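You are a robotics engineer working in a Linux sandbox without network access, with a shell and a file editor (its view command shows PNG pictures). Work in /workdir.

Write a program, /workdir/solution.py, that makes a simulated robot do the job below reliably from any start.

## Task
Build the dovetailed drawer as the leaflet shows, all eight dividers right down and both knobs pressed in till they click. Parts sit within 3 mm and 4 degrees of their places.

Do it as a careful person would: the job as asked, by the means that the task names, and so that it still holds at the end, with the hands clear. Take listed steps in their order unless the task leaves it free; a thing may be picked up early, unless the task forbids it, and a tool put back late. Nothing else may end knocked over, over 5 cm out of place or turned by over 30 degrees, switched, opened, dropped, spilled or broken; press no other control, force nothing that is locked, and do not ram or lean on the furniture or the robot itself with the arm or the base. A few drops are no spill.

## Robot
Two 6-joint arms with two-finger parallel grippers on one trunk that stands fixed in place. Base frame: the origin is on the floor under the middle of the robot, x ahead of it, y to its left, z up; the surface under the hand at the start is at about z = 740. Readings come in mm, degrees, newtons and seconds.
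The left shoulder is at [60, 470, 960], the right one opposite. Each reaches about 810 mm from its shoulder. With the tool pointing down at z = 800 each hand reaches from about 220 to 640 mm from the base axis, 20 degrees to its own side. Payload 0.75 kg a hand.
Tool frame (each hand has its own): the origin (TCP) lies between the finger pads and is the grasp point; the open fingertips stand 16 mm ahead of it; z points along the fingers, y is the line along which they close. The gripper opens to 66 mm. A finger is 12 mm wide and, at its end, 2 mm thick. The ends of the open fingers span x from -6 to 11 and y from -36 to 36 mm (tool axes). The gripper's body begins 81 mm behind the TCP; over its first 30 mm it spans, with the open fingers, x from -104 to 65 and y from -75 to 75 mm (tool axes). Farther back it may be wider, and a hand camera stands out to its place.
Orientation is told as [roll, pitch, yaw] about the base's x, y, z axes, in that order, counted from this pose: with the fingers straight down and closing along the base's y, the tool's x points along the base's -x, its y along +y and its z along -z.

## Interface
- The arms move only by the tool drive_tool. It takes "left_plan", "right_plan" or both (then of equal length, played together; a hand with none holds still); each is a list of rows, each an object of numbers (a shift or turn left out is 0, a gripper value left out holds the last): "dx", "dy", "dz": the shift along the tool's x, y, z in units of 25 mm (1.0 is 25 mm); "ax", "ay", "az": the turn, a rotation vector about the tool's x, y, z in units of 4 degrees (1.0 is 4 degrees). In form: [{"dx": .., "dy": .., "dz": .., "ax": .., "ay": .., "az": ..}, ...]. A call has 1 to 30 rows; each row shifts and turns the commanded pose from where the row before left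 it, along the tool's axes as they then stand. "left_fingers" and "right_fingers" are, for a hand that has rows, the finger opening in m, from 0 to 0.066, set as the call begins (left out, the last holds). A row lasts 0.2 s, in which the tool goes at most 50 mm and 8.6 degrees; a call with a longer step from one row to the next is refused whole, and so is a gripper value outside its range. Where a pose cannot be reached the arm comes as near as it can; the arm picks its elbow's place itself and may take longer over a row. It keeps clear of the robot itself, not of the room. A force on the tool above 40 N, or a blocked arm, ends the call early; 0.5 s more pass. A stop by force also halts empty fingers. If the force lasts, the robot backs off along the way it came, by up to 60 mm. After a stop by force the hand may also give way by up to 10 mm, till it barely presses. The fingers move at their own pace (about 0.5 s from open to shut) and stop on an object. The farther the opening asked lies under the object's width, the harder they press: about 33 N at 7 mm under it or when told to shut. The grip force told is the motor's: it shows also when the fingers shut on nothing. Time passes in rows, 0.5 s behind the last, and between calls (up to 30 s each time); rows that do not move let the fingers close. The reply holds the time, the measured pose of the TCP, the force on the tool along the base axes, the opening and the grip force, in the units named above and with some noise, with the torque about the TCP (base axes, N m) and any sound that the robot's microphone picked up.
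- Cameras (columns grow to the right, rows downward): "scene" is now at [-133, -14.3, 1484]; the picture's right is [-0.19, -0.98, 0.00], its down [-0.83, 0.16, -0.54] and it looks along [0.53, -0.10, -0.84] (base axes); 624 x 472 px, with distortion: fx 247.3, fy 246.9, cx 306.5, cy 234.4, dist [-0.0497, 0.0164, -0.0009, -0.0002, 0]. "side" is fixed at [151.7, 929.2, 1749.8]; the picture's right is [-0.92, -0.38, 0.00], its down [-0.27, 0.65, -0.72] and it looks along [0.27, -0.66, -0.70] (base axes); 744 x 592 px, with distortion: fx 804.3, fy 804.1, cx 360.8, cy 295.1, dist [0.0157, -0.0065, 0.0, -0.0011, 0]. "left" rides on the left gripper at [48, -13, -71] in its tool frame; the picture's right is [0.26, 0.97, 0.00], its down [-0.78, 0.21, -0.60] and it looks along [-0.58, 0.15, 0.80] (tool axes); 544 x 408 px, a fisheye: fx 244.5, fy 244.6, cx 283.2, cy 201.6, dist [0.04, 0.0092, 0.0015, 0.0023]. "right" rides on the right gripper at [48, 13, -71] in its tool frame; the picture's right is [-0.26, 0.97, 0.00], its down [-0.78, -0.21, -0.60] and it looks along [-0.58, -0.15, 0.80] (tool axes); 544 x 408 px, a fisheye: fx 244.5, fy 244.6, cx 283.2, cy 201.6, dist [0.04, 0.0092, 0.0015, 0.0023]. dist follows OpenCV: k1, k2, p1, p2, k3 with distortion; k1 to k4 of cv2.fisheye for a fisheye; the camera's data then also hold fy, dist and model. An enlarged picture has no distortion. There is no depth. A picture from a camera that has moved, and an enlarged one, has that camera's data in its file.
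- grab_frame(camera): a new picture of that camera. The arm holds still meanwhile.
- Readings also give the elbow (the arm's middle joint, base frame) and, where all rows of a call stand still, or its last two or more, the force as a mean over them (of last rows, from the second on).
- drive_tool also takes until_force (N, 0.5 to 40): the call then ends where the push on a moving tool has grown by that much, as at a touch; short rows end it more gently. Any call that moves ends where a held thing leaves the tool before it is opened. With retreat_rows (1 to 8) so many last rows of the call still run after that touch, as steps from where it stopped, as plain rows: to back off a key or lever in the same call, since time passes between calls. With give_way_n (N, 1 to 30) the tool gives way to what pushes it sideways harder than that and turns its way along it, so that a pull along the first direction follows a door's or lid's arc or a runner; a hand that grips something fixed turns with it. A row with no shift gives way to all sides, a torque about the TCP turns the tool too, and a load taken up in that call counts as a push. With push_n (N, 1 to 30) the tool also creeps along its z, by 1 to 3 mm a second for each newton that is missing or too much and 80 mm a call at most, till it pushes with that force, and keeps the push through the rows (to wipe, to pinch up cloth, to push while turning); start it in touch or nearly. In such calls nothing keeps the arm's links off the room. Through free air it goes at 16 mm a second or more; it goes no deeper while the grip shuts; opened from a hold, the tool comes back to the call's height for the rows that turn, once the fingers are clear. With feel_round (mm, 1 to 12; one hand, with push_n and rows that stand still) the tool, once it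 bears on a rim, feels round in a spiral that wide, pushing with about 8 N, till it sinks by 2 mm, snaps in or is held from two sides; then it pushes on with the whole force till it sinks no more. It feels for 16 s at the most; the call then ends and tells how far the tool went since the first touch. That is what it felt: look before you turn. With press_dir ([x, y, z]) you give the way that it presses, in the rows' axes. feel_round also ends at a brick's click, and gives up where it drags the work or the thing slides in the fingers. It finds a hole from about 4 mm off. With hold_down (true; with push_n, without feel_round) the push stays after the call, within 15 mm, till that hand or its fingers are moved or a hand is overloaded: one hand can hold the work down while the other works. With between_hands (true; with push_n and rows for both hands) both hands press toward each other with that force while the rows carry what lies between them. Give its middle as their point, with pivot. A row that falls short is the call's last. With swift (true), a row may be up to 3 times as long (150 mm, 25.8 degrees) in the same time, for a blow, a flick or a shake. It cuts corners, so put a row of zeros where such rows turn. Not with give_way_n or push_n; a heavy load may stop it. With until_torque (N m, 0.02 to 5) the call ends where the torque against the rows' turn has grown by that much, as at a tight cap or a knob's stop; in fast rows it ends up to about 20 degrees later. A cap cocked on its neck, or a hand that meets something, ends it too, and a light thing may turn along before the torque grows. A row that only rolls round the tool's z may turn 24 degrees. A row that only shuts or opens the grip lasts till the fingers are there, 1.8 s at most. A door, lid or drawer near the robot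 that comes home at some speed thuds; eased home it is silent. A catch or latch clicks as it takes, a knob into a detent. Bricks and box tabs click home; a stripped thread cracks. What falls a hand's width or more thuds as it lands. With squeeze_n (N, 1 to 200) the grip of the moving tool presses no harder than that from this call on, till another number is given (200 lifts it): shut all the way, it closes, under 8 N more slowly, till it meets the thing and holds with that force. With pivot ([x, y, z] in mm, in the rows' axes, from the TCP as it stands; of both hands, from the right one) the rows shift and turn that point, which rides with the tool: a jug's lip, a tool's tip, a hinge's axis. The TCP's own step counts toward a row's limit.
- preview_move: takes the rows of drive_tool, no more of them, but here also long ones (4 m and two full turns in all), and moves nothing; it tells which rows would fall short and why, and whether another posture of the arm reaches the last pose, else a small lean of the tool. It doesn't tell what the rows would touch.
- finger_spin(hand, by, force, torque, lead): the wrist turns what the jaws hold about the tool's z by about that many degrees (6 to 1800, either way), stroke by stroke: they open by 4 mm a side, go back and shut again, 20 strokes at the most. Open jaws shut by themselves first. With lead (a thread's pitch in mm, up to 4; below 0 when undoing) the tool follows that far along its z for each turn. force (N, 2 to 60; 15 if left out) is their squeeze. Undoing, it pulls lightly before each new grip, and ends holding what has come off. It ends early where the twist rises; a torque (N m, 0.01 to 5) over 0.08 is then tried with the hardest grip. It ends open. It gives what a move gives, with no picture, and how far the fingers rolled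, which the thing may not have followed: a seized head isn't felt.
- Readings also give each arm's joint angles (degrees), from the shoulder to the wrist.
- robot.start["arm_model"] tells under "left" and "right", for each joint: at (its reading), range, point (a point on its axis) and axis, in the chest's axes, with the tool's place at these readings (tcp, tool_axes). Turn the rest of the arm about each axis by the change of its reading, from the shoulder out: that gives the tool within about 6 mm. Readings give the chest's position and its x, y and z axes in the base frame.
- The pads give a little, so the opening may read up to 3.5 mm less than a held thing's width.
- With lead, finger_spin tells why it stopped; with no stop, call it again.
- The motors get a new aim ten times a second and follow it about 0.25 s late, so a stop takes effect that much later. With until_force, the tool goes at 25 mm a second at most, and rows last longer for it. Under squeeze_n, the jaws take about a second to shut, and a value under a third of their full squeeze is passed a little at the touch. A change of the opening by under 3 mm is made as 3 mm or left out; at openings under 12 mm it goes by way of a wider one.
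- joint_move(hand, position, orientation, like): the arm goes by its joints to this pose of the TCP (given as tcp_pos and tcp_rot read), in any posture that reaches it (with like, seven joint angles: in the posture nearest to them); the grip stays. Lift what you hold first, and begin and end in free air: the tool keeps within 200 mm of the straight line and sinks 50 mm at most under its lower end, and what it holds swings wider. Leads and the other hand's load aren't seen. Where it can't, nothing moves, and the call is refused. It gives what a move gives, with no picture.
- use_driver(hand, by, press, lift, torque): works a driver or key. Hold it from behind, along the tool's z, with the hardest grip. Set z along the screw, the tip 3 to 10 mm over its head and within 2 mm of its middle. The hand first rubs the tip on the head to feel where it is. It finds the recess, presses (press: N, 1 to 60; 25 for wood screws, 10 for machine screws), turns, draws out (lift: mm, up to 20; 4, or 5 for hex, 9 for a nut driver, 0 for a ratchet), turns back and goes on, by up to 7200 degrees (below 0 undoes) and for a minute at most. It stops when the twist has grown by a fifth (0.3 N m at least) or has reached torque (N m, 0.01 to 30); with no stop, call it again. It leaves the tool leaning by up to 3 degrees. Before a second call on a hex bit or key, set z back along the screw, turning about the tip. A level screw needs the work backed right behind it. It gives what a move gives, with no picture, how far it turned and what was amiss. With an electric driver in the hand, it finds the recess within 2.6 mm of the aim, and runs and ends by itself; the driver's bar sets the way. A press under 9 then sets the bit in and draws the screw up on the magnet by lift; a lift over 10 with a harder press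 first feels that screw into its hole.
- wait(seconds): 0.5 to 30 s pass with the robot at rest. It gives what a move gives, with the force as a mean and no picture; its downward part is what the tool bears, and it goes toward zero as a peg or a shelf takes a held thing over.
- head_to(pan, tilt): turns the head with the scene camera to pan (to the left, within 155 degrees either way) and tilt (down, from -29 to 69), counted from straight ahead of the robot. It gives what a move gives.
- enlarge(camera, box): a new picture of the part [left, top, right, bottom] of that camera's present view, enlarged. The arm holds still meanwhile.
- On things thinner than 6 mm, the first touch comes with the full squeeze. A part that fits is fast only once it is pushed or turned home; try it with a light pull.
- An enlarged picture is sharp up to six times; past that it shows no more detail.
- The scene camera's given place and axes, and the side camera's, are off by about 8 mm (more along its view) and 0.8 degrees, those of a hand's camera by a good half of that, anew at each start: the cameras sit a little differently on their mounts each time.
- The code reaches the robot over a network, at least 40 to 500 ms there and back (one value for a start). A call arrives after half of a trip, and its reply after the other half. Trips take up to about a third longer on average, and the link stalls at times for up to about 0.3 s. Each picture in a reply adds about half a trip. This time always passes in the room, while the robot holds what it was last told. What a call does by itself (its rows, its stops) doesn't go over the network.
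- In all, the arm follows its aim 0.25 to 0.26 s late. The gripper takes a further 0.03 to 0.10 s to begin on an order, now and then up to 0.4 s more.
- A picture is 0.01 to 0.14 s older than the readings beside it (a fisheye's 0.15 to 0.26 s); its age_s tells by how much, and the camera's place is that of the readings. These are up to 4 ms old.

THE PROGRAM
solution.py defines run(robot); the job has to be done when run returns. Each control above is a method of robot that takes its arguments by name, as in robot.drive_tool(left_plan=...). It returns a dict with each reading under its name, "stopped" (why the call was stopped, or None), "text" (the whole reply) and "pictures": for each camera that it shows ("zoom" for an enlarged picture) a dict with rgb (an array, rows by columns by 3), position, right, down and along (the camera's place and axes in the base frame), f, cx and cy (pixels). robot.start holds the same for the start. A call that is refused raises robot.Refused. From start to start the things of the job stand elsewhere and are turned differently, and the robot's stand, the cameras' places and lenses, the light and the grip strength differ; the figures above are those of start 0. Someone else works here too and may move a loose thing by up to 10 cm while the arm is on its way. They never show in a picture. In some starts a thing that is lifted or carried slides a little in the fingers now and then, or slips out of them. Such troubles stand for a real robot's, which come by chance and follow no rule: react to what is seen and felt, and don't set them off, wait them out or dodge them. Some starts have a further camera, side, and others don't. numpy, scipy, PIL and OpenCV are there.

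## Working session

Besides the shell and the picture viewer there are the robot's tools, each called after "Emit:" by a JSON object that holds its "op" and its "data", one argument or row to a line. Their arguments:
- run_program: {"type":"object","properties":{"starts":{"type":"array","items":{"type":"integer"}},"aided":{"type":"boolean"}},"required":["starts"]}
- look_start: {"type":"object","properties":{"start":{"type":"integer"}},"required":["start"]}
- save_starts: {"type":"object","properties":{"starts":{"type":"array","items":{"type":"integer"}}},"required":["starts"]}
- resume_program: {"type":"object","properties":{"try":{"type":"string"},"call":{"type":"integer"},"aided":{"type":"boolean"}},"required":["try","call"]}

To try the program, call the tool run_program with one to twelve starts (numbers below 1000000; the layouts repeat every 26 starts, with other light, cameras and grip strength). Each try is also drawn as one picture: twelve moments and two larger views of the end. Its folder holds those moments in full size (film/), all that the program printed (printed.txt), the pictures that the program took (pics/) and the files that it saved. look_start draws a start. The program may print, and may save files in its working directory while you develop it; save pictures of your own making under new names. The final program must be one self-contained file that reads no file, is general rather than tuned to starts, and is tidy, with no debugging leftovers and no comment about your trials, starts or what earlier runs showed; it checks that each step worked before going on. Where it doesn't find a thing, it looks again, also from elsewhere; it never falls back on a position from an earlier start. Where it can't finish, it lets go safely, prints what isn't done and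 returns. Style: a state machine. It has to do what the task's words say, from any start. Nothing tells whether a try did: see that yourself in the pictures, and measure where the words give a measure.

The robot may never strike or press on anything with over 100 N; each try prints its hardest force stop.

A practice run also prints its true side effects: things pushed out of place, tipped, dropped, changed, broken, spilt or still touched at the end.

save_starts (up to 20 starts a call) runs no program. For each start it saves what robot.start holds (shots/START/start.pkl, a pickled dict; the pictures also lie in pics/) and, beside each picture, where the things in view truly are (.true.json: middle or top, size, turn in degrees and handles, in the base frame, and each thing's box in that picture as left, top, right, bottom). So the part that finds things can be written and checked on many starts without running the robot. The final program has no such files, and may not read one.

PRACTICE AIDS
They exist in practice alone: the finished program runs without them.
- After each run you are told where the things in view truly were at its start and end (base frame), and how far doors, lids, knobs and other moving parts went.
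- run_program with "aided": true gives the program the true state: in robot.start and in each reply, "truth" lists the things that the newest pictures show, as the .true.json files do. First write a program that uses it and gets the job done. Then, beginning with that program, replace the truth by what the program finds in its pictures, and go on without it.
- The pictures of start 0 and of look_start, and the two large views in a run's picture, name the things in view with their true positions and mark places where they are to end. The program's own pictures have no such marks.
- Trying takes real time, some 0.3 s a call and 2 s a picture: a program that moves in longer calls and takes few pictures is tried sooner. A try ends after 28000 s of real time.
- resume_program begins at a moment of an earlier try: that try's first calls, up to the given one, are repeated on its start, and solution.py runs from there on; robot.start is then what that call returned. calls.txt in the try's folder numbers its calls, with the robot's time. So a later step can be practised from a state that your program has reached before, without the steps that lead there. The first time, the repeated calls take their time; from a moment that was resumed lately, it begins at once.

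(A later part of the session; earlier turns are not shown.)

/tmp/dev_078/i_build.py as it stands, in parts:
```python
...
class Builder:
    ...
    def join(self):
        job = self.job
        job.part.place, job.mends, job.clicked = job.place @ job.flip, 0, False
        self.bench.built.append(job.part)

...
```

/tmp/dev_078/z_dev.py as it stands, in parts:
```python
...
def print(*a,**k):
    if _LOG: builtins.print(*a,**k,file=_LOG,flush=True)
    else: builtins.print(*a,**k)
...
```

View /workdir/pics/m.png

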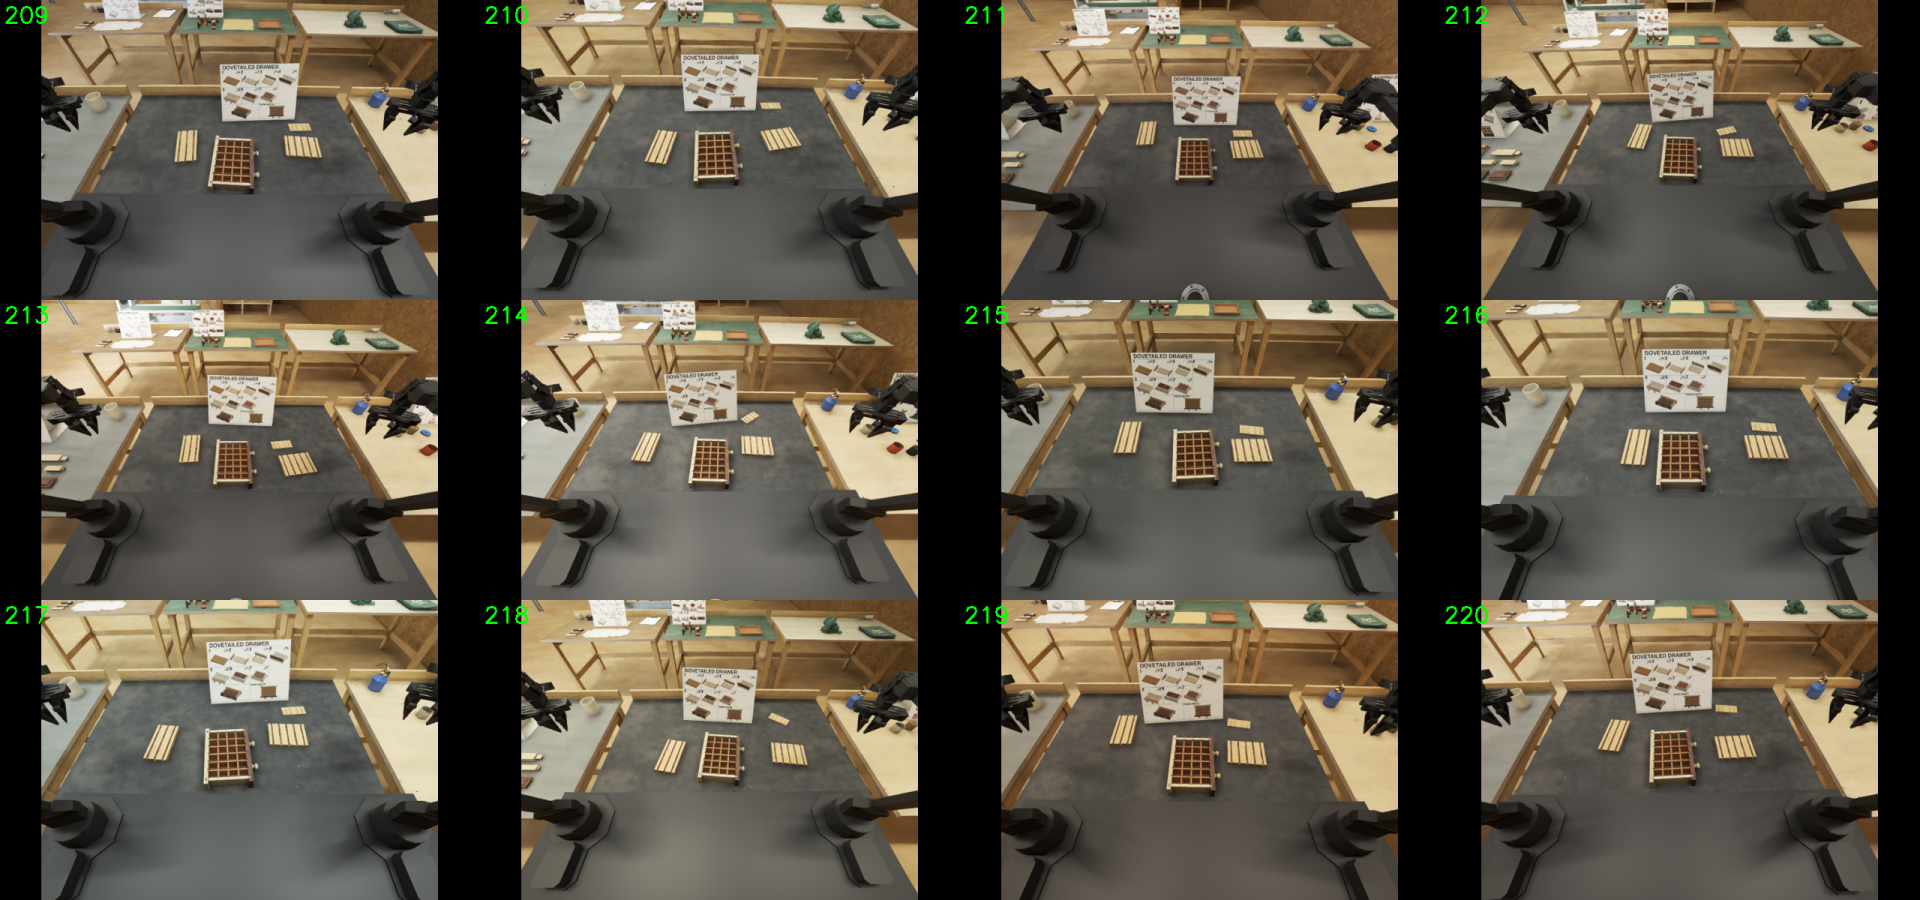

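View /workdir/runs/078_start210/film.png

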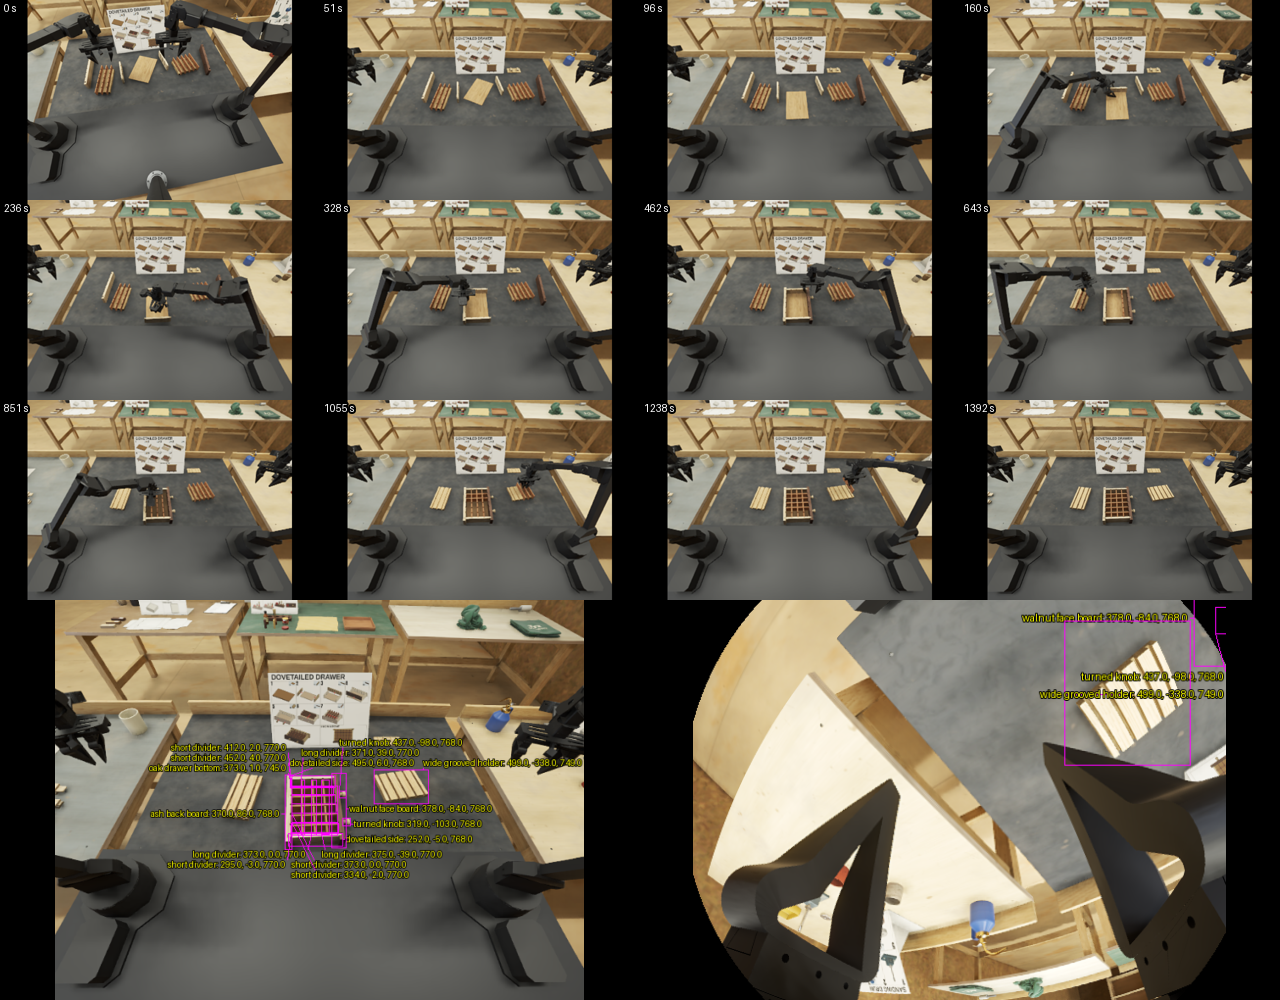

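Emit:
{"op": "run_program", "data": {
  "starts": [221,222,223,224,225,226,227,228,229,230,231,232]
}}

```text
start 221: the program ran to its end; ended at 1542 s after 708 calls; force stops 0; side effects: none; picture: runs/079_start221/film.png
truly, at the start (base frame, mm): oak drawer bottom middle [507.0, -2.0, 745.0], turned 141.0 degrees; dovetailed side middle [526.0, 193.0, 768.0], turned -79.0 degrees; dovetailed side middle [529.0, -166.0, 768.0], turned 87.0 degrees; ash back board middle [640.0, 475.0, 768.0], turned 6.0 degrees; walnut face board middle [551.0, -457.0, 768.0], turned -174.0 degrees; long divider middle [512.0, 353.0, 767.0], turned -24.0 degrees; long divider middle [498.0, 321.0, 767.0], turned -24.0 degrees; long divider middle [484.0, 289.0, 767.0], turned -24.0 degrees; short divider middle [519.0, -218.0, 767.0], turned 4.0 degrees; short divider middle [521.0, -253.0, 767.0], turned 4.0 degrees; short divider middle [524.0, -288.0, 767.0], turned 4.0 degrees; short divider middle [526.0, -323.0, 767.0], turned 4.0 degrees; short divider middle [529.0, -358.0, 767.0], turned 4.0 degrees; turned knob middle [669.0, -302.0, 760.0], turned -85.0 degrees; turned knob middle [674.0, -362.0, 760.0], turned -85.0 degrees; narrow grooved holder middle [498.0, 321.0, 749.0], turned -114.0 degrees
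truly, at the end (base frame, mm): oak drawer bottom middle [407.0, 28.0, 745.0], turned 178.0 degrees; dovetailed side middle [528.0, 24.0, 768.0], turned 178.0 degrees; dovetailed side middle [286.0, 32.0, 768.0], turned -2.0 degrees; ash back board middle [410.0, 111.0, 768.0], turned 178.0 degrees; walnut face board middle [405.0, -56.0, 768.0], turned -2.0 degrees; long divider middle [406.0, -11.0, 770.0], turned 178.0 degrees; long divider middle [407.0, 28.0, 770.0], turned 178.0 degrees; long divider middle [409.0, 67.0, 770.0], turned 178.0 degrees; short divider middle [486.0, 25.0, 770.0], turned 88.0 degrees; short divider middle [446.0, 26.0, 770.0], turned 88.0 degrees; short divider middle [407.0, 28.0, 770.0], turned 88.0 degrees; short divider middle [368.0, 29.0, 770.0], turned 88.0 degrees; short divider middle [328.0, 30.0, 770.0], turned 88.0 degrees; turned knob middle [345.0, -71.0, 768.0], turned -2.0 degrees; turned knob middle [463.0, -75.0, 768.0], turned -2.0 degrees; narrow grooved holder middle [498.0, 321.0, 749.0], turned -114.0 degrees
The drawer is built.

start 222: the program ran to its end; ended at 1526 s after 760 calls; force stops 0; side effects: none; picture: runs/079_start222/film.png
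truly, at the start (base frame, mm): oak drawer bottom middle [486.0, 33.0, 745.0], turned 24.0 degrees; dovetailed side middle [499.0, 215.0, 768.0], turned -83.0 degrees; dovetailed side middle [533.0, -123.0, 768.0], turned 99.0 degrees; ash back board middle [428.0, 390.0, 768.0], turned 4.0 degrees; walnut face board middle [651.0, -416.0, 768.0], turned 178.0 degrees; long divider middle [594.0, 338.0, 767.0], turned 2.0 degrees; long divider middle [596.0, 303.0, 767.0], turned 2.0 degrees; long divider middle [597.0, 268.0, 767.0], turned 2.0 degrees; short divider middle [512.0, -218.0, 767.0], turned 5.0 degrees; short divider middle [515.0, -253.0, 767.0], turned 5.0 degrees; short divider middle [518.0, -288.0, 767.0], turned 5.0 degrees; short divider middle [521.0, -323.0, 767.0], turned 5.0 degrees; short divider middle [523.0, -358.0, 767.0], turned 5.0 degrees; turned knob middle [736.0, -286.0, 760.0], turned -88.0 degrees; turned knob middle [738.0, -346.0, 760.0], turned -88.0 degrees; wide grooved holder middle [518.0, -288.0, 749.0], turned -85.0 degrees
truly, at the end (base frame, mm): oak drawer bottom middle [373.0, 8.0, 745.0], turned -1.0 degrees; dovetailed side middle [252.0, 11.0, 768.0], turned -1.0 degrees; dovetailed side middle [494.0, 5.0, 768.0], turned 179.0 degrees; ash back board middle [375.0, 91.0, 768.0], turned 179.0 degrees; walnut face board middle [371.0, -76.0, 768.0], turned -1.0 degrees; long divider middle [372.0, -31.0, 770.0], turned -1.0 degrees; long divider middle [374.0, 47.0, 770.0], turned 179.0 degrees; long divider middle [373.0, 8.0, 770.0], turned -1.0 degrees; short divider middle [452.0, 6.0, 770.0], turned 89.0 degrees; short divider middle [412.0, 7.0, 770.0], turned 89.0 degrees; short divider middle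 [373.0, 8.0, 770.0], turned 89.0 degrees; short divider middle [334.0, 9.0, 770.0], turned 89.0 degrees; short divider middle [294.0, 9.0, 770.0], turned 89.0 degrees; turned knob middle [312.0, -92.0, 768.0], turned -1.0 degrees; turned knob middle [430.0, -94.0, 768.0], turned -1.0 degrees; wide grooved holder middle [518.0, -289.0, 749.0], turned -85.0 degrees
short divider 4: it sticks on the way down
The drawer is built.

start 223: the program ran to its end; ended at 1403 s after 668 calls; force stops 0; side effects: none; picture: runs/079_start223/film.png
truly, at the start (base frame, mm): oak drawer bottom middle [494.0, 62.0, 745.0], turned 18.0 degrees; dovetailed side middle [455.0, 226.0, 768.0], turned -109.0 degrees; dovetailed side middle [532.0, -95.0, 768.0], turned 102.0 degrees; ash back board middle [432.0, 498.0, 768.0], turned -170.0 degrees; walnut face board middle [584.0, -402.0, 768.0], turned -162.0 degrees; long divider middle [501.0, 384.0, 767.0], turned -12.0 degrees; long divider middle [494.0, 350.0, 767.0], turned -12.0 degrees; long divider middle [487.0, 316.0, 767.0], turned -12.0 degrees; short divider middle [477.0, -162.0, 767.0], turned -3.0 degrees; short divider middle [475.0, -197.0, 767.0], turned -3.0 degrees; short divider middle [473.0, -232.0, 767.0], turned -3.0 degrees; short divider middle [471.0, -267.0, 767.0], turned -3.0 degrees; short divider middle [470.0, -302.0, 767.0], turned -3.0 degrees; turned knob middle [685.0, -212.0, 760.0], turned -69.0 degrees; turned knob middle [707.0, -268.0, 760.0], turned -69.0 degrees; narrow grooved holder middle [494.0, 350.0, 749.0], turned -102.0 degrees
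truly, at the end (base frame, mm): oak drawer bottom middle [384.0, 46.0, 745.0], turned 7.0 degrees; dovetailed side middle [504.0, 62.0, 768.0], turned -173.0 degrees; dovetailed side middle [263.0, 31.0, 768.0], turned 7.0 degrees; ash back board middle [373.0, 129.0, 768.0], turned -173.0 degrees; walnut face board middle [395.0, -37.0, 768.0], turned 7.0 degrees; long divider middle [378.0, 85.0, 770.0], turned -173.0 degrees; long divider middle [384.0, 46.0, 770.0], turned -173.0 degrees; long divider middle [389.0, 7.0, 770.0], turned -173.0 degrees; short divider middle [462.0, 56.0, 770.0], turned 97.0 degrees; short divider middle [306.0, 36.0, 770.0], turned -82.0 degrees; short divider middle [384.0, 46.0, 770.0], turned -83.0 degrees; short divider middle [423.0, 51.0, 770.0], turned -83.0 degrees; short divider middle [344.0, 41.0, 770.0], turned -82.0 degrees; turned knob middle [455.0, -46.0, 768.0], turned 7.0 degrees; turned knob middle [338.0, -61.0, 768.0], turned 7.0 degrees; narrow grooved holder middle [494.0, 350.0, 749.0], turned -102.0 degrees
The drawer is built.

start 224: the program ran to its end; ended at 1677 s after 850 calls; force stops 0; side effects: none; picture: runs/079_start224/film.png
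truly, at the start (base frame, mm): oak drawer bottom middle [492.0, 3.0, 745.0], turned -11.0 degrees; dovetailed side middle [524.0, 152.0, 768.0], turned -90.0 degrees; dovetailed side middle [439.0, -162.0, 768.0], turned 87.0 degrees; ash back board middle [653.0, 431.0, 768.0], turned -177.0 degrees; walnut face board middle [615.0, -424.0, 768.0], turned -173.0 degrees; long divider middle [648.0, 350.0, 767.0], turned 0.0 degrees; long divider middle [648.0, 315.0, 767.0], turned 0.0 degrees; long divider middle [648.0, 280.0, 767.0], turned 0.0 degrees; short divider middle [545.0, -213.0, 767.0], turned 0.0 degrees; short divider middle [546.0, -248.0, 767.0], turned 0.0 degrees; short divider middle [546.0, -283.0, 767.0], turned 0.0 degrees; short divider middle [546.0, -318.0, 767.0], turned 0.0 degrees; short divider middle [547.0, -353.0, 767.0], turned 0.0 degrees; turned knob middle [715.0, -278.0, 760.0], turned -90.0 degrees; turned knob middle [715.0, -338.0, 760.0], turned -90.0 degrees; wide grooved holder middle [546.0, -283.0, 749.0], turned -90.0 degrees
truly, at the end (base frame, mm): oak drawer bottom middle [383.0, 5.0, 745.0], turned 0.0 degrees; dovetailed side middle [505.0, 5.0, 768.0], turned 180.0 degrees; dovetailed side middle [262.0, 6.0, 768.0], turned 0.0 degrees; ash back board middle [384.0, 89.0, 768.0], turned 180.0 degrees; walnut face board middle [383.0, -79.0, 768.0], turned 0.0 degrees; long divider middle [383.0, -34.0, 770.0], turned 0.0 degrees; long divider middle [383.0, 44.0, 770.0], turned 0.0 degrees; long divider middle [383.0, 5.0, 770.0], turned 0.0 degrees; short divider middle [304.0, 6.0, 770.0], turned 90.0 degrees; short divider middle [344.0, 5.0, 770.0], turned 90.0 degrees; short divider middle [423.0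, 5.0, 770.0], turned 90.0 degrees; short divider middle [383.0, 5.0, 770.0], turned 90.0 degrees; short divider middle [462.0, 5.0, 770.0], turned 90.0 degrees; turned knob middle [324.0, -95.0, 768.0], turned 0.0 degrees; turned knob middle [442.0, -96.0, 768.0], turned 0.0 degrees
the face: the right arm was stopped: stopped in row 18 (right hand): the held thing left the tool; the commanded pose is now the measured one
long divider 1: one end stands on the rim
short divider 1: the short is not where it should be
short divider 1: the short is not where it should be
short divider 3: the short is not where it should be
short divider 3: the short is not where it should be
short divider 5: it is not down
The drawer is built.

start 225: the program ran to its end; ended at 1410 s after 728 calls; force stops 0; side effects: none; picture: runs/079_start225/film.png
truly, at the start (base frame, mm): oak drawer bottom middle [452.0, -3.0, 745.0], turned -82.0 degrees; dovetailed side middle [539.0, 157.0, 768.0], turned -87.0 degrees; dovetailed side middle [539.0, -196.0, 768.0], turned 95.0 degrees; ash back board middle [551.0, 419.0, 768.0], turned 152.0 degrees; walnut face board middle [418.0, -494.0, 768.0], turned -172.0 degrees; long divider middle [509.0, 280.0, 767.0], turned 5.0 degrees; long divider middle [512.0, 245.0, 767.0], turned 5.0 degrees; long divider middle [515.0, 210.0, 767.0], turned 5.0 degrees; short divider middle [470.0, -267.0, 767.0], turned -5.0 degrees; short divider middle [467.0, -302.0, 767.0], turned -5.0 degrees; short divider middle [463.0, -337.0, 767.0], turned -5.0 degrees; short divider middle [460.0, -372.0, 767.0], turned -5.0 degrees; short divider middle [457.0, -407.0, 767.0], turned -5.0 degrees; turned knob middle [662.0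, -286.0, 760.0], turned -73.0 degrees; turned knob middle [680.0, -343.0, 760.0], turned -73.0 degrees; wide grooved holder middle [463.0, -337.0, 749.0], turned -95.0 degrees
truly, at the end (base frame, mm): oak drawer bottom middle [379.0, 27.0, 745.0], turned 3.0 degrees; dovetailed side middle [500.0, 33.0, 768.0], turned -177.0 degrees; dovetailed side middle [257.0, 21.0, 768.0], turned 3.0 degrees; ash back board middle [375.0, 110.0, 768.0], turned -177.0 degrees; walnut face board middle [383.0, -58.0, 768.0], turned 3.0 degrees; long divider middle [378.0, 27.0, 770.0], turned 3.0 degrees; long divider middle [377.0, 66.0, 770.0], turned -177.0 degrees; long divider middle [380.0, -12.0, 770.0], turned 3.0 degrees; short divider middle [300.0, 23.0, 770.0], turned -87.0 degrees; short divider middle [339.0, 25.0, 770.0], turned 93.0 degrees; short divider middle [379.0, 27.0, 770.0], turned 93.0 degrees; short divider middle [418.0, 29.0, 770.0], turned 93.0 degrees; short divider middle [457.0, 31.0, 770.0], turned 93.0 degrees; turned knob middle [442.0, -72.0, 768.0], turned 3.0 degrees; turned knob middle [324.0, -78.0, 768.0], turned 3.0 degrees; wide grooved holder middle [463.0, -339.0, 749.0], turned -95.0 degrees
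The drawer is built.

start 226: the program ran to its end; ended at 1480 s after 731 calls; force stops 0; side effects: none; picture: runs/079_start226/film.png
truly, at the start (base frame, mm): oak drawer bottom middle [523.0, 8.0, 745.0], turned -131.0 degrees; dovetailed side middle [600.0, 210.0, 768.0], turned -90.0 degrees; dovetailed side middle [554.0, -166.0, 768.0], turned 91.0 degrees; ash back board middle [568.0, 518.0, 768.0], turned -154.0 degrees; walnut face board middle [560.0, -438.0, 768.0], turned 178.0 degrees; long divider middle [625.0, 369.0, 767.0], turned 16.0 degrees; long divider middle [635.0, 336.0, 767.0], turned 16.0 degrees; long divider middle [645.0, 302.0, 767.0], turned 16.0 degrees; short divider middle [469.0, -214.0, 767.0], turned 7.0 degrees; short divider middle [473.0, -249.0, 767.0], turned 7.0 degrees; short divider middle [478.0, -284.0, 767.0], turned 7.0 degrees; short divider middle [482.0, -319.0, 767.0], turned 7.0 degrees; short divider middle [487.0, -353.0, 767.0], turned 7.0 degrees; turned knob middle [696.0, -305.0, 760.0], turned -116.0 degrees; turned knob middle [670.0, -359.0, 760.0], turned -116.0 degrees; wide grooved holder middle [478.0, -284.0, 749.0], turned -83.0 degrees
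truly, at the end (base frame, mm): oak drawer bottom middle [383.0, 15.0, 745.0], turned 179.0 degrees; dovetailed side middle [504.0, 13.0, 768.0], turned 179.0 degrees; dovetailed side middle [261.0, 16.0, 768.0], turned -1.0 degrees; ash back board middle [384.0, 100.0, 768.0], turned 179.0 degrees; walnut face board middle [382.0, -70.0, 768.0], turned -1.0 degrees; long divider middle [382.0, -24.0, 770.0], turned -1.0 degrees; long divider middle [382.0, 15.0, 770.0], turned -1.0 degrees; long divider middle [383.0, 54.0, 770.0], turned 179.0 degrees; short divider middle [461.0, 13.0, 770.0], turned 89.0 degrees; short divider middle [422.0, 14.0, 770.0], turned 89.0 degrees; short divider middle [382.0, 14.0, 770.0], turned 90.0 degrees; short divider middle [343.0, 15.0, 770.0], turned 90.0 degrees; short divider middle [303.0, 15.0, 770.0], turned 90.0 degrees; turned knob middle [323.0, -86.0, 768.0], turned -1.0 degrees; turned knob middle [441.0, -87.0, 768.0], turned -1.0 degrees; wide grooved holder middle [478.0, -284.0, 749.0], turned -83.0 degrees
The drawer is built.

start 227: the program ran to its end; ended at 1638 s after 779 calls; force stops 0; side effects: none; picture: runs/079_start227/film.png
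truly, at the start (base frame, mm): oak drawer bottom middle [528.0, 86.0, 745.0], turned 32.0 degrees; dovetailed side middle [561.0, 253.0, 768.0], turned -92.0 degrees; dovetailed side middle [618.0, -152.0, 768.0], turned 89.0 degrees; ash back board middle [722.0, 470.0, 768.0], turned 175.0 degrees; walnut face board middle [548.0, -367.0, 768.0], turned 178.0 degrees; long divider middle [491.0, 366.0, 767.0], turned 1.0 degrees; long divider middle [491.0, 331.0, 767.0], turned 1.0 degrees; long divider middle [492.0, 296.0, 767.0], turned 1.0 degrees; short divider middle [382.0, -106.0, 767.0], turned 6.0 degrees; short divider middle [386.0, -141.0, 767.0], turned 6.0 degrees; short divider middle [390.0, -176.0, 767.0], turned 6.0 degrees; short divider middle [394.0, -210.0, 767.0], turned 6.0 degrees; short divider middle [398.0, -245.0, 767.0], turned 6.0 degrees; turned knob middle [555.0, -244.0, 760.0], turned -90.0 degrees; turned knob middle [555.0, -304.0, 760.0], turned -90.0 degrees; wide grooved holder middle [390.0, -176.0, 749.0], turned -84.0 degrees
truly, at the end (base frame, mm): oak drawer bottom middle [397.0, 77.0, 745.0], turned 1.0 degrees; dovetailed side middle [518.0, 79.0, 768.0], turned -179.0 degrees; dovetailed side middle [276.0, 75.0, 768.0], turned 1.0 degrees; ash back board middle [395.0, 162.0, 768.0], turned -179.0 degrees; walnut face board middle [399.0, -8.0, 768.0], turned 1.0 degrees; long divider middle [397.0, 76.0, 770.0], turned -179.0 degrees; long divider middle [397.0, 115.0, 770.0], turned -179.0 degrees; long divider middle [398.0, 37.0, 770.0], turned -179.0 degrees; short divider middle [476.0, 77.0, 770.0], turned 91.0 degrees; short divider middle [318.0, 75.0, 770.0], turned 91.0 degrees; short divider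 middle [358.0, 75.0, 770.0], turned 91.0 degrees; short divider middle [437.0, 77.0, 770.0], turned 91.0 degrees; short divider middle [397.0, 76.0, 770.0], turned 91.0 degrees; turned knob middle [340.0, -25.0, 768.0], turned 1.0 degrees; turned knob middle [458.0, -23.0, 768.0], turned 1.0 degrees; narrow grooved holder middle [491.0, 331.0, 749.0], turned -89.0 degrees
short divider 1: its end does not find the groove
short divider 4: one end stands on the rim
The drawer is built.

start 228: the program ran to its end; ended at 1669 s after 756 calls; force stops 0; side effects: none; picture: runs/079_start228/film.png
truly, at the start (base frame, mm): oak drawer bottom middle [432.0, -37.0, 745.0], turned 36.0 degrees; dovetailed side middle [540.0, 143.0, 768.0], turned -94.0 degrees; dovetailed side middle [580.0, -210.0, 768.0], turned 79.0 degrees; ash back board middle [511.0, 376.0, 768.0], turned -14.0 degrees; walnut face board middle [545.0, -500.0, 768.0], turned -176.0 degrees; long divider middle [511.0, 282.0, 767.0], turned -12.0 degrees; long divider middle [504.0, 247.0, 767.0], turned -12.0 degrees; long divider middle [497.0, 213.0, 767.0], turned -12.0 degrees; short divider middle [408.0, -277.0, 767.0], turned 4.0 degrees; short divider middle [411.0, -312.0, 767.0], turned 4.0 degrees; short divider middle [413.0, -346.0, 767.0], turned 4.0 degrees; short divider middle [415.0, -381.0, 767.0], turned 4.0 degrees; short divider middle [417.0, -416.0, 767.0], turned 4.0 degrees; turned knob middle [716.0, -304.0, 760.0], turned -70.0 degrees; turned knob middle [736.0, -361.0, 760.0], turned -70.0 degrees; wide grooved holder middle [413.0, -346.0, 749.0], turned -86.0 degrees
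truly, at the end (base frame, mm): oak drawer bottom middle [368.0, -30.0, 745.0], turned 9.0 degrees; dovetailed side middle [488.0, -11.0, 768.0], turned -171.0 degrees; dovetailed side middle [249.0, -50.0, 768.0], turned 9.0 degrees; ash back board middle [355.0, 52.0, 768.0], turned -171.0 degrees; walnut face board middle [383.0, -113.0, 768.0], turned 9.0 degrees; long divider middle [369.0, -30.0, 770.0], turned -171.0 degrees; long divider middle [363.0, 8.0, 770.0], turned -171.0 degrees; long divider middle [375.0, -69.0, 770.0], turned 9.0 degrees; short divider middle [446.0, -18.0, 770.0], turned -81.0 degrees; short divider middle [291.0, -43.0, 770.0], turned 99.0 degrees; short divider middle [369.0, -30.0, 770.0], turned 99.0 degrees; short divider middle [330.0, -36.0, 770.0], turned 99.0 degrees; short divider middle [407.0, -24.0, 770.0], turned 99.0 degrees; turned knob middle [443.0, -120.0, 768.0], turned 9.0 degrees; turned knob middle [327.0, -139.0, 768.0], turned 9.0 degrees; wide grooved holder middle [413.0, -346.0, 749.0], turned -86.0 degrees
short divider 5: its end does not find the groove
The drawer is built.

start 229: the program ran to its end; ended at 1504 s after 723 calls; force stops 1, the hardest at 42 N; side effects: none; picture: runs/079_start229/film.png
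truly, at the start (base frame, mm): oak drawer bottom middle [600.0, 69.0, 745.0], turned -59.0 degrees; dovetailed side middle [569.0, 248.0, 768.0], turned -93.0 degrees; dovetailed side middle [575.0, -112.0, 768.0], turned 89.0 degrees; ash back board middle [468.0, 484.0, 768.0], turned -9.0 degrees; walnut face board middle [458.0, -342.0, 768.0], turned 180.0 degrees; long divider middle [590.0, 377.0, 767.0], turned -3.0 degrees; long divider middle [588.0, 342.0, 767.0], turned -3.0 degrees; long divider middle [586.0, 307.0, 767.0], turned -3.0 degrees; short divider middle [516.0, -154.0, 767.0], turned -1.0 degrees; short divider middle [515.0, -189.0, 767.0], turned -1.0 degrees; short divider middle [515.0, -224.0, 767.0], turned -1.0 degrees; short divider middle [514.0, -259.0, 767.0], turned -1.0 degrees; short divider middle [514.0, -294.0, 767.0], turned -1.0 degrees; turned knob middle [728.0, -217.0, 760.0], turned -90.0 degrees; turned knob middle [728.0, -277.0, 760.0], turned -90.0 degrees; narrow grooved holder middle [588.0, 342.0, 749.0], turned -93.0 degrees
truly, at the end (base frame, mm): oak drawer bottom middle [378.0, 47.0, 745.0], turned 2.0 degrees; dovetailed side middle [258.0, 43.0, 768.0], turned 2.0 degrees; dovetailed side middle [500.0, 51.0, 768.0], turned -178.0 degrees; ash back board middle [376.0, 130.0, 768.0], turned -178.0 degrees; walnut face board middle [382.0, -37.0, 768.0], turned 2.0 degrees; long divider middle [380.0, 8.0, 770.0], turned -178.0 degrees; long divider middle [379.0, 47.0, 770.0], turned -178.0 degrees; long divider middle [378.0, 86.0, 770.0], turned -178.0 degrees; short divider middle [457.0, 49.0, 770.0], turned 92.0 degrees; short divider middle [418.0, 48.0, 770.0], turned 92.0 degrees; short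 divider middle [379.0, 47.0, 770.0], turned 92.0 degrees; short divider middle [300.0, 44.0, 770.0], turned 92.0 degrees; short divider middle [339.0, 46.0, 770.0], turned -88.0 degrees; turned knob middle [323.0, -56.0, 768.0], turned 2.0 degrees; turned knob middle [441.0, -52.0, 768.0], turned 2.0 degrees; narrow grooved holder middle [588.0, 343.0, 749.0], turned -93.0 degrees
The drawer is built.

start 230: the program ran to its end; ended at 1408 s after 729 calls; force stops 0; side effects: none; picture: runs/079_start230/film.png
truly, at the start (base frame, mm): oak drawer bottom middle [472.0, -31.0, 745.0], turned 9.0 degrees; dovetailed side middle [502.0, 129.0, 768.0], turned -86.0 degrees; dovetailed side middle [483.0, -197.0, 768.0], turned 92.0 degrees; ash back board middle [586.0, 436.0, 768.0], turned 27.0 degrees; walnut face board middle [615.0, -484.0, 768.0], turned 176.0 degrees; long divider middle [510.0, 296.0, 767.0], turned 12.0 degrees; long divider middle [518.0, 261.0, 767.0], turned 12.0 degrees; long divider middle [525.0, 227.0, 767.0], turned 12.0 degrees; short divider middle [526.0, -275.0, 767.0], turned -5.0 degrees; short divider middle [523.0, -309.0, 767.0], turned -5.0 degrees; short divider middle [520.0, -344.0, 767.0], turned -5.0 degrees; short divider middle [516.0, -379.0, 767.0], turned -5.0 degrees; short divider middle [513.0, -414.0, 767.0], turned -5.0 degrees; turned knob middle [692.0, -319.0, 760.0], turned -107.0 degrees; turned knob middle [675.0, -377.0, 760.0], turned -107.0 degrees; narrow grooved holder middle [518.0, 261.0, 749.0], turned -78.0 degrees
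truly, at the end (base frame, mm): oak drawer bottom middle [383.0, 7.0, 745.0], turned 0.0 degrees; dovetailed side middle [505.0, 7.0, 768.0], turned 180.0 degrees; dovetailed side middle [262.0, 8.0, 768.0], turned 0.0 degrees; ash back board middle [383.0, 91.0, 768.0], turned 180.0 degrees; walnut face board middle [384.0, -77.0, 768.0], turned 0.0 degrees; long divider middle [383.0, -32.0, 770.0], turned 0.0 degrees; long divider middle [384.0, 7.0, 770.0], turned 180.0 degrees; long divider middle [384.0, 47.0, 770.0], turned 180.0 degrees; short divider middle [462.0, 7.0, 770.0], turned 90.0 degrees; short divider middle [423.0, 7.0, 770.0], turned 90.0 degrees; short divider middle [384.0, 7.0, 770.0], turned 90.0 degrees; short divider middle [344.0, 7.0, 770.0], turned 90.0 degrees; short divider middle [305.0, 8.0, 770.0], turned 90.0 degrees; turned knob middle [324.0, -93.0, 768.0], turned 0.0 degrees; turned knob middle [442.0, -94.0, 768.0], turned 0.0 degrees; wide grooved holder middle [519.0, -345.0, 749.0], turned -95.0 degrees
short divider 2: it does not hang in the fingers as it was taken
short divider 5: its end does not find the groove
The drawer is built.

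start 231: the program ran to its end; ended at 1646 s after 789 calls; force stops 0; side effects: none; picture: runs/079_start231/film.png
truly, at the start (base frame, mm): oak drawer bottom middle [457.0, -47.0, 745.0], turned 177.0 degrees; dovetailed side middle [583.0, 137.0, 768.0], turned -91.0 degrees; dovetailed side middle [470.0, -172.0, 768.0], turned 99.0 degrees; ash back board middle [580.0, 423.0, 768.0], turned 159.0 degrees; walnut face board middle [510.0, -473.0, 768.0], turned -178.0 degrees; long divider middle [418.0, 315.0, 767.0], turned 8.0 degrees; long divider middle [423.0, 280.0, 767.0], turned 8.0 degrees; long divider middle [428.0, 246.0, 767.0], turned 8.0 degrees; short divider middle [416.0, -269.0, 767.0], turned -14.0 degrees; short divider middle [407.0, -303.0, 767.0], turned -14.0 degrees; short divider middle [399.0, -337.0, 767.0], turned -14.0 degrees; short divider middle [390.0, -371.0, 767.0], turned -14.0 degrees; short divider middle [382.0, -405.0, 767.0], turned -14.0 degrees; turned knob middle [603.0, -247.0, 760.0], turned -56.0 degrees; turned knob middle [637.0, -297.0, 760.0], turned -56.0 degrees; narrow grooved holder middle [423.0, 280.0, 749.0], turned -82.0 degrees
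truly, at the end (base frame, mm): oak drawer bottom middle [387.0, 14.0, 745.0], turned 176.0 degrees; dovetailed side middle [508.0, 4.0, 768.0], turned 176.0 degrees; dovetailed side middle [266.0, 23.0, 768.0], turned -4.0 degrees; ash back board middle [394.0, 99.0, 768.0], turned 176.0 degrees; walnut face board middle [381.0, -71.0, 768.0], turned -5.0 degrees; long divider middle [387.0, 13.0, 770.0], turned 176.0 degrees; long divider middle [390.0, 52.0, 770.0], turned 176.0 degrees; long divider middle [384.0, -26.0, 770.0], turned 176.0 degrees; short divider middle [309.0, 19.0, 770.0], turned -94.0 degrees; short divider middle [348.0, 16.0, 770.0], turned -94.0 degrees; short divider middle [426.0, 10.0, 770.0], turned 86.0 degrees; short divider middle [465.0, 7.0, 770.0], turned 86.0 degrees; short divider middle [387.0, 13.0, 770.0], turned 86.0 degrees; turned knob middle [439.0, -92.0, 768.0], turned -5.0 degrees; turned knob middle [321.0, -83.0, 768.0], turned -5.0 degrees; wide grooved holder middle [398.0, -338.0, 749.0], turned -104.0 degrees
the back: it stands on the tails
long divider 1: one end stands on the rim
long divider 2: one end stands on the rim
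The drawer is built.

start 232: the program ran to its end; ended at 806 s after 384 calls; force stops 0; side effects: none; picture: runs/079_start232/film.png
truly, at the start (base frame, mm): oak drawer bottom middle [520.0, 141.0, 745.0], turned 42.0 degrees; dovetailed side middle [512.0, 313.0, 768.0], turned -88.0 degrees; dovetailed side middle [413.0, -54.0, 768.0], turned 81.0 degrees; ash back board middle [531.0, 576.0, 768.0], turned 178.0 degrees; walnut face board middle [645.0, -313.0, 768.0], turned 170.0 degrees; long divider middle [571.0, 455.0, 767.0], turned -20.0 degrees; long divider middle [558.0, 422.0, 767.0], turned -20.0 degrees; long divider middle [546.0, 389.0, 767.0], turned -20.0 degrees; short divider middle [414.0, -127.0, 767.0], turned -3.0 degrees; short divider middle [413.0, -162.0, 767.0], turned -3.0 degrees; short divider middle [411.0, -197.0, 767.0], turned -3.0 degrees; short divider middle [410.0, -232.0, 767.0], turned -3.0 degrees; short divider middle [408.0, -267.0, 767.0], turned -3.0 degrees; turned knob middle [642.0, -48.0, 760.0], turned -94.0 degrees; turned knob middle [638.0, -108.0, 760.0], turned -94.0 degrees; narrow grooved holder middle [558.0, 422.0, 749.0], turned -110.0 degrees
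truly, at the end (base frame, mm): oak drawer bottom middle [383.0, 32.0, 745.0], turned 9.0 degrees; dovetailed side middle [502.0, 51.0, 768.0], turned -171.0 degrees; dovetailed side middle [252.0, 18.0, 768.0], turned 2.0 degrees; ash back board middle [369.0, 117.0, 768.0], turned -173.0 degrees; walnut face board middle [279.0, -225.0, 768.0], turned 89.0 degrees; long divider middle [571.0, 455.0, 767.0], turned -20.0 degrees; long divider middle [558.0, 422.0, 767.0], turned -20.0 degrees; long divider middle [546.0, 389.0, 767.0], turned -20.0 degrees; short divider middle [414.0, -127.0, 767.0], turned -3.0 degrees; short divider middle [413.0, -162.0, 767.0], turned -3.0 degrees; short divider middle [411.0, -197.0, 767.0], turned -3.0 degrees; short divider middle [410.0, -232.0, 767.0], turned -3.0 degrees; short divider middle [408.0, -267.0, 767.0], turned -3.0 degrees; turned knob middle [642.0, -48.0, 760.0], turned -94.0 degrees; turned knob middle [638.0, -108.0, 760.0], turned -94.0 degrees; narrow grooved holder middle [558.0, 422.0, 749.0], turned -110.0 degrees
the face: it stands on the tails
the face: the bottom is not where it should be
the face: the face is not where it should be
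the face: the bottom is not where it should be
the face: the bottom is not where it should be
the face: the bottom is not where it should be
the face: the bottom is not where it should be
the face: the bottom is not where it should be
the face: the bottom is not where it should be
the face: the bottom is not where it should be
the face: the bottom is not where it should be
the face: the bottom is not where it should be
the face: the bottom is not where it should be
Not done: the face, knob 1, knob 2, long divider 1, long divider 2, long divider 3, short divider 1, short divider 2, short divider 3, short divider 4, short divider 5
```

```bash
cd /workdir
python - <<'E'
L=[l.split() for l in open('runs/079_start232/calls.txt')]
print(' '.join(l[0]+{'drive_tool':'d','grab_frame':'G','enlarge':'Z','joint_move':'J','head_to':'H'}[l[-1]] for l in L[170:300] if l[0].isdigit()))
E
```

```text
171G 172Z 173d 174G 175d 176d 177d 178G 179Z 180d 181d 182G 183Z 184d 185G 186Z 187d 188d 189d 190d 191d 192G 193Z 194d 195J 196d 197G 198Z 199d 200G 201Z 202d 203d 204d 205G 206Z 207d 208d 209d 210G 211Z 212d 213d 214d 215d 216d 217G 218Z 219d 220d 221G 222Z 223d 224J 225d 226G 227d 228d 229d 230d 231d 232d 233d 234d 235d 236d 237J 238G 239Z 240d 241d 242J 243d 244d 245Z 246Z 247Z 248Z 249Z 250d 251G 252d 253J 254G 255Z 256d 257G 258d 259d 260d 261G 262Z 263d 264G 265Z 266d 267J 268d 269G 270Z 271d 272J 273d 274d 275d 276G 277d 278d 279d 280d 281d 282J 283G 284Z 285d 286G 287d 288d 289d 290G 291Z 292d 293d 294d 295G 296Z 297d 298J 299d 300d
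```

```bash
cd /workdir; cmp solution.py /tmp/solution_078.py && echo same; wc -l solution.py; ls runs | tail -14; cat /tmp/m2.py | head -80
```

```text
same
2505 solution.py
078_start219
078_start220
079_start221
079_start222
079_start223
079_start224
079_start225
079_start226
079_start227
079_start228
079_start229
079_start230
079_start231
079_start232
import numpy as np
D={
209:"366 8 -3;245 14 -3;487 1 177;371 93 177;362 -77 -3;368 46 -3;366 7 -3;364 -32 -3;287 11 87;327 9 87;445 3 87;366 7 87;405 5 87;302 -90 -3;420 -96 -3",
210:"373 1 3;495 6 -177;252 -5 3;370 86 -177;378 -84 3;375 -39 3;373 0 -177;371 39 3;452 4 93;412 2 93;373 0 93;295 -3 93;334 -2 93;319 -103 3;437 -98 3",
211:"370 3 0;248 3 0;491 2 180;370 86 180;369 -81 0;369 41 180;369 2 0;369 -37 0;409 2 -90;448 2 -90;369 2 90;330 3 90;291 3 90;428 -98 0;310 -98 0",
212:"374 2 178;495 -2 178;252 7 -2;377 86 178;371 -82 -2;374 2 178;375 41 178;373 -37 -2;413 1 88;452 0 88;374 2 88;334 3 88;295 5 88;429 -101 -2;311 -97 -2",
213:"378 13 -180;499 14 -180;257 13 0;377 96 -180;379 -71 0;378 -26 -180;377 52 0;378 13 0;456 13 91;417 13 91;378 13 91;338 13 91;299 13 91;438 -87 0;320 -88 0",
214:"371 23 -2;493 19 178;250 27 -2;374 106 178;369 -61 -2;370 -16 178;373 62 178;372 23 178;411 21 88;293 25 88;450 20 -92;332 24 88;371 23 88;428 -80 -2;310 -76 -2",
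215:"375 21 -177;255 14 3;497 28 -177;371 104 -177;381 -63 3;378 -19 -177;374 59 -177;376 20 -177;415 23 93;376 20 -87;454 25 -87;337 18 94;298 16 94;323 -83 3;441 -76 3",
216:"386 -7 -180;265 -8 0;508 -7 -180;386 76 -179;387 -93 0;387 -46 0;387 -7 -180;386 32 -180;465 -7 90;426 -7 90;387 -6 91;348 -7 90;308 -8 90;328 -110 0;446 -110 0",
217:"382 44 4;261 36 4;503 52 -176;377 129 -176;389 -40 4;385 5 -176;380 82 -176;382 44 -176;304 38 94;343 41 94;382 43 94;422 46 94;461 48 94;331 -61 4;448 -53 4",
218:"400 -34 174;279 -22 -5;521 -46 175;408 49 174;392 -119 -6;400 -35 174;403 4 174;396 -74 -6;322 -27 85;361 -31 85;400 -35 85;439 -38 85;478 -43 85;331 -129 -6;449 -141 -6",
219:"383 18 179;504 16 179;262 20 -1;384 102 179;381 -67 0;383 56 179;383 17 -1;382 -22 -1;304 18 89;343 18 89;383 18 89;422 17 89;462 16 89;322 -83 0;440 -84 0",
220:"387 14 -178;508 19 -178;266 9 2;383 97 -178;391 -70 2;386 52 -178;387 13 -178;389 -25 2;387 14 92;348 12 92;308 10 92;426 15 92;466 17 92;333 -89 2;450 -84 2"}
seats=[[(0,0)],[(121,0),(-121,0)],[(0,83)],[(0,-84)],[(0,y) for y in(-39,0,39)],[(x*39.33,0) for x in range(-2,3)],[(59,-100.5),(-59,-100.5)]]
kinds=[0,1,1,2,3,4,4,4,5,5,5,5,5,6,6]
for s,t in D.items():
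    P=np.array([[float(v) for v in p.split()] for p in t.split(';')]); z=P[:,0]+1j*P[:,1]
    d=z[1]-z[2]; d*=np.sign(d.real); L=(z-z[0])/(d/abs(d))
    e=[min(abs(l-complex(*q)) for q in seats[k]) for l,k in zip(L,kinds)]
    a=(P[:,2]-np.degrees(np.angle(d))+45)%90-45
    print(s,'worst %.1f mm (part %d) %.1f deg'%(max(e),np.argmax(e),abs(a).max()),'knobs from face',np.round((L[4]-L[13:]).imag,1))
```

```bash
cd /workdir; cat /tmp/pf.py; ls runs/079_start232; tail -40 runs/079_start232/printed.txt
```

```text
exec(open('/workdir/dev/off.py').read())
d=sys.argv[1]; P=pic_files(d); ns=[int(a) for a in sys.argv[4:]]
ims=[]
for n in ns:
    k=min(k for k in P if k>=n); im=cv2.imread(P[k]); cv2.putText(im,str(k),(5,20),0,.7,(0,255,0),2); ims.append(im)
montage(ims,int(sys.argv[2]),int(sys.argv[3]))
calls.txt
film
film.png
pics
printed.txt
solution.py
the face: it stands on the tails
the face: the bottom is not where it should be
the face: the face is not where it should be
the face: the bottom is not where it should be
the face: the bottom is not where it should be
the face: the bottom is not where it should be
the face: the bottom is not where it should be
the face: the bottom is not where it should be
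the face: the bottom is not where it should be
the face: the bottom is not where it should be
the face: the bottom is not where it should be
the face: the bottom is not where it should be
the face: the bottom is not where it should be
Not done: the face, knob 1, knob 2, long divider 1, long divider 2, long divider 3, short divider 1, short divider 2, short divider 3, short divider 4, short divider 5
```

```bash
cd /workdir; ls runs/079_start231/film runs/079_start231 | head -40; find runs/079_start231 -name '*.json' | grep -v pics/ | head; find runs/079_start231 -name '*true*' | head; python /tmp/pf.py runs/079_start232 3 520 182 200 206 211 218 222 239 248 262; ls -la pics/m.png
```

```text
runs/079_start231:
calls.txt
film
film.png
pics
printed.txt
solution.py

runs/079_start231/film:
00_0s.png
01_49s.png
02_107s.png
03_157s.png
04_254s.png
05_360s.png
06_577s.png
07_793s.png
08_982s.png
09_1150s.png
10_1421s.png
11_1646s.png
-rw-r--r-- 1 agent agent 2638091 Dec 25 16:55 pics/m.png
```

```bash
cd /workdir; sed -n 150,250p runs/079_start232/calls.txt | cut -c1-230
```

```text
150 289.2 s drive_tool
151 289.4 s grab_frame
152 289.6 s enlarge
153 291.8 s drive_tool
154 293.3 s drive_tool
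155 294.7 s drive_tool
156 296.4 s drive_tool
157 298.0 s drive_tool
158 299.5 s drive_tool
159 300.7 s drive_tool
160 302.4 s drive_tool
161 302.5 s grab_frame
162 302.7 s enlarge
163 305.1 s drive_tool
164 307.2 s drive_tool
165 307.3 s grab_frame
166 307.5 s enlarge
167 313.9 s drive_tool
168 320.6 s drive_tool
169 324.0 s drive_tool
170 324.9 s joint_move
171 325.0 s grab_frame
172 325.2 s enlarge
173 327.2 s drive_tool
174 327.4 s grab_frame
175 330.9 s drive_tool
176 332.6 s drive_tool
177 335.2 s drive_tool
178 335.3 s grab_frame
179 335.6 s enlarge
180 343.1 s drive_tool
181 345.7 s drive_tool
182 345.9 s grab_frame
183 346.1 s enlarge
184 348.8 s drive_tool
185 348.9 s grab_frame
186 349.1 s enlarge
187 352.5 s drive_tool
188 355.0 s drive_tool
189 357.4 s drive_tool
190 359.9 s drive_tool
191 362.5 s drive_tool
192 362.7 s grab_frame
193 362.9 s enlarge
194 365.8 s drive_tool
195 366.6 s joint_move
196 368.9 s drive_tool
197 369.0 s grab_frame
198 369.2 s enlarge
199 371.9 s drive_tool
200 372.0 s grab_frame
201 372.2 s enlarge
202 375.6 s drive_tool
203 378.1 s drive_tool
204 380.7 s drive_tool
205 380.9 s grab_frame
206 381.1 s enlarge
207 384.6 s drive_tool
208 385.6 s drive_tool
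209 388.5 s drive_tool
210 388.6 s grab_frame
211 388.8 s enlarge
212 392.7 s drive_tool
213 394.0 s drive_tool
214 395.4 s drive_tool
215 397.1 s drive_tool
216 399.9 s drive_tool
217 400.0 s grab_frame
218 400.2 s enlarge
219 404.6 s drive_tool
220 407.5 s drive_tool
221 407.6 s grab_frame
222 407.8 s enlarge
223 410.5 s drive_tool
224 411.3 s joint_move
225 415.7 s drive_tool
226 415.8 s grab_frame
227 418.6 s drive_tool
228 420.9 s drive_tool
229 423.1 s drive_tool
230 425.4 s drive_tool
231 427.6 s drive_tool
232 429.5 s drive_tool
233 431.1 s drive_tool
234 433.8 s drive_tool
235 442.1 s drive_tool
236 445.1 s drive_tool
237 446.0 s joint_move
238 446.1 s grab_frame
239 446.4 s enlarge
240 449.4 s drive_tool
241 450.5 s drive_tool
242 451.4 s joint_move
243 458.1 s drive_tool
244 461.9 s drive_tool
245 462.0 s enlarge
246 462.3 s enlarge
247 462.5 s enlarge
248 472.3 s enlarge
249 477.5 s enlarge
250 483.3 s drive_tool
```

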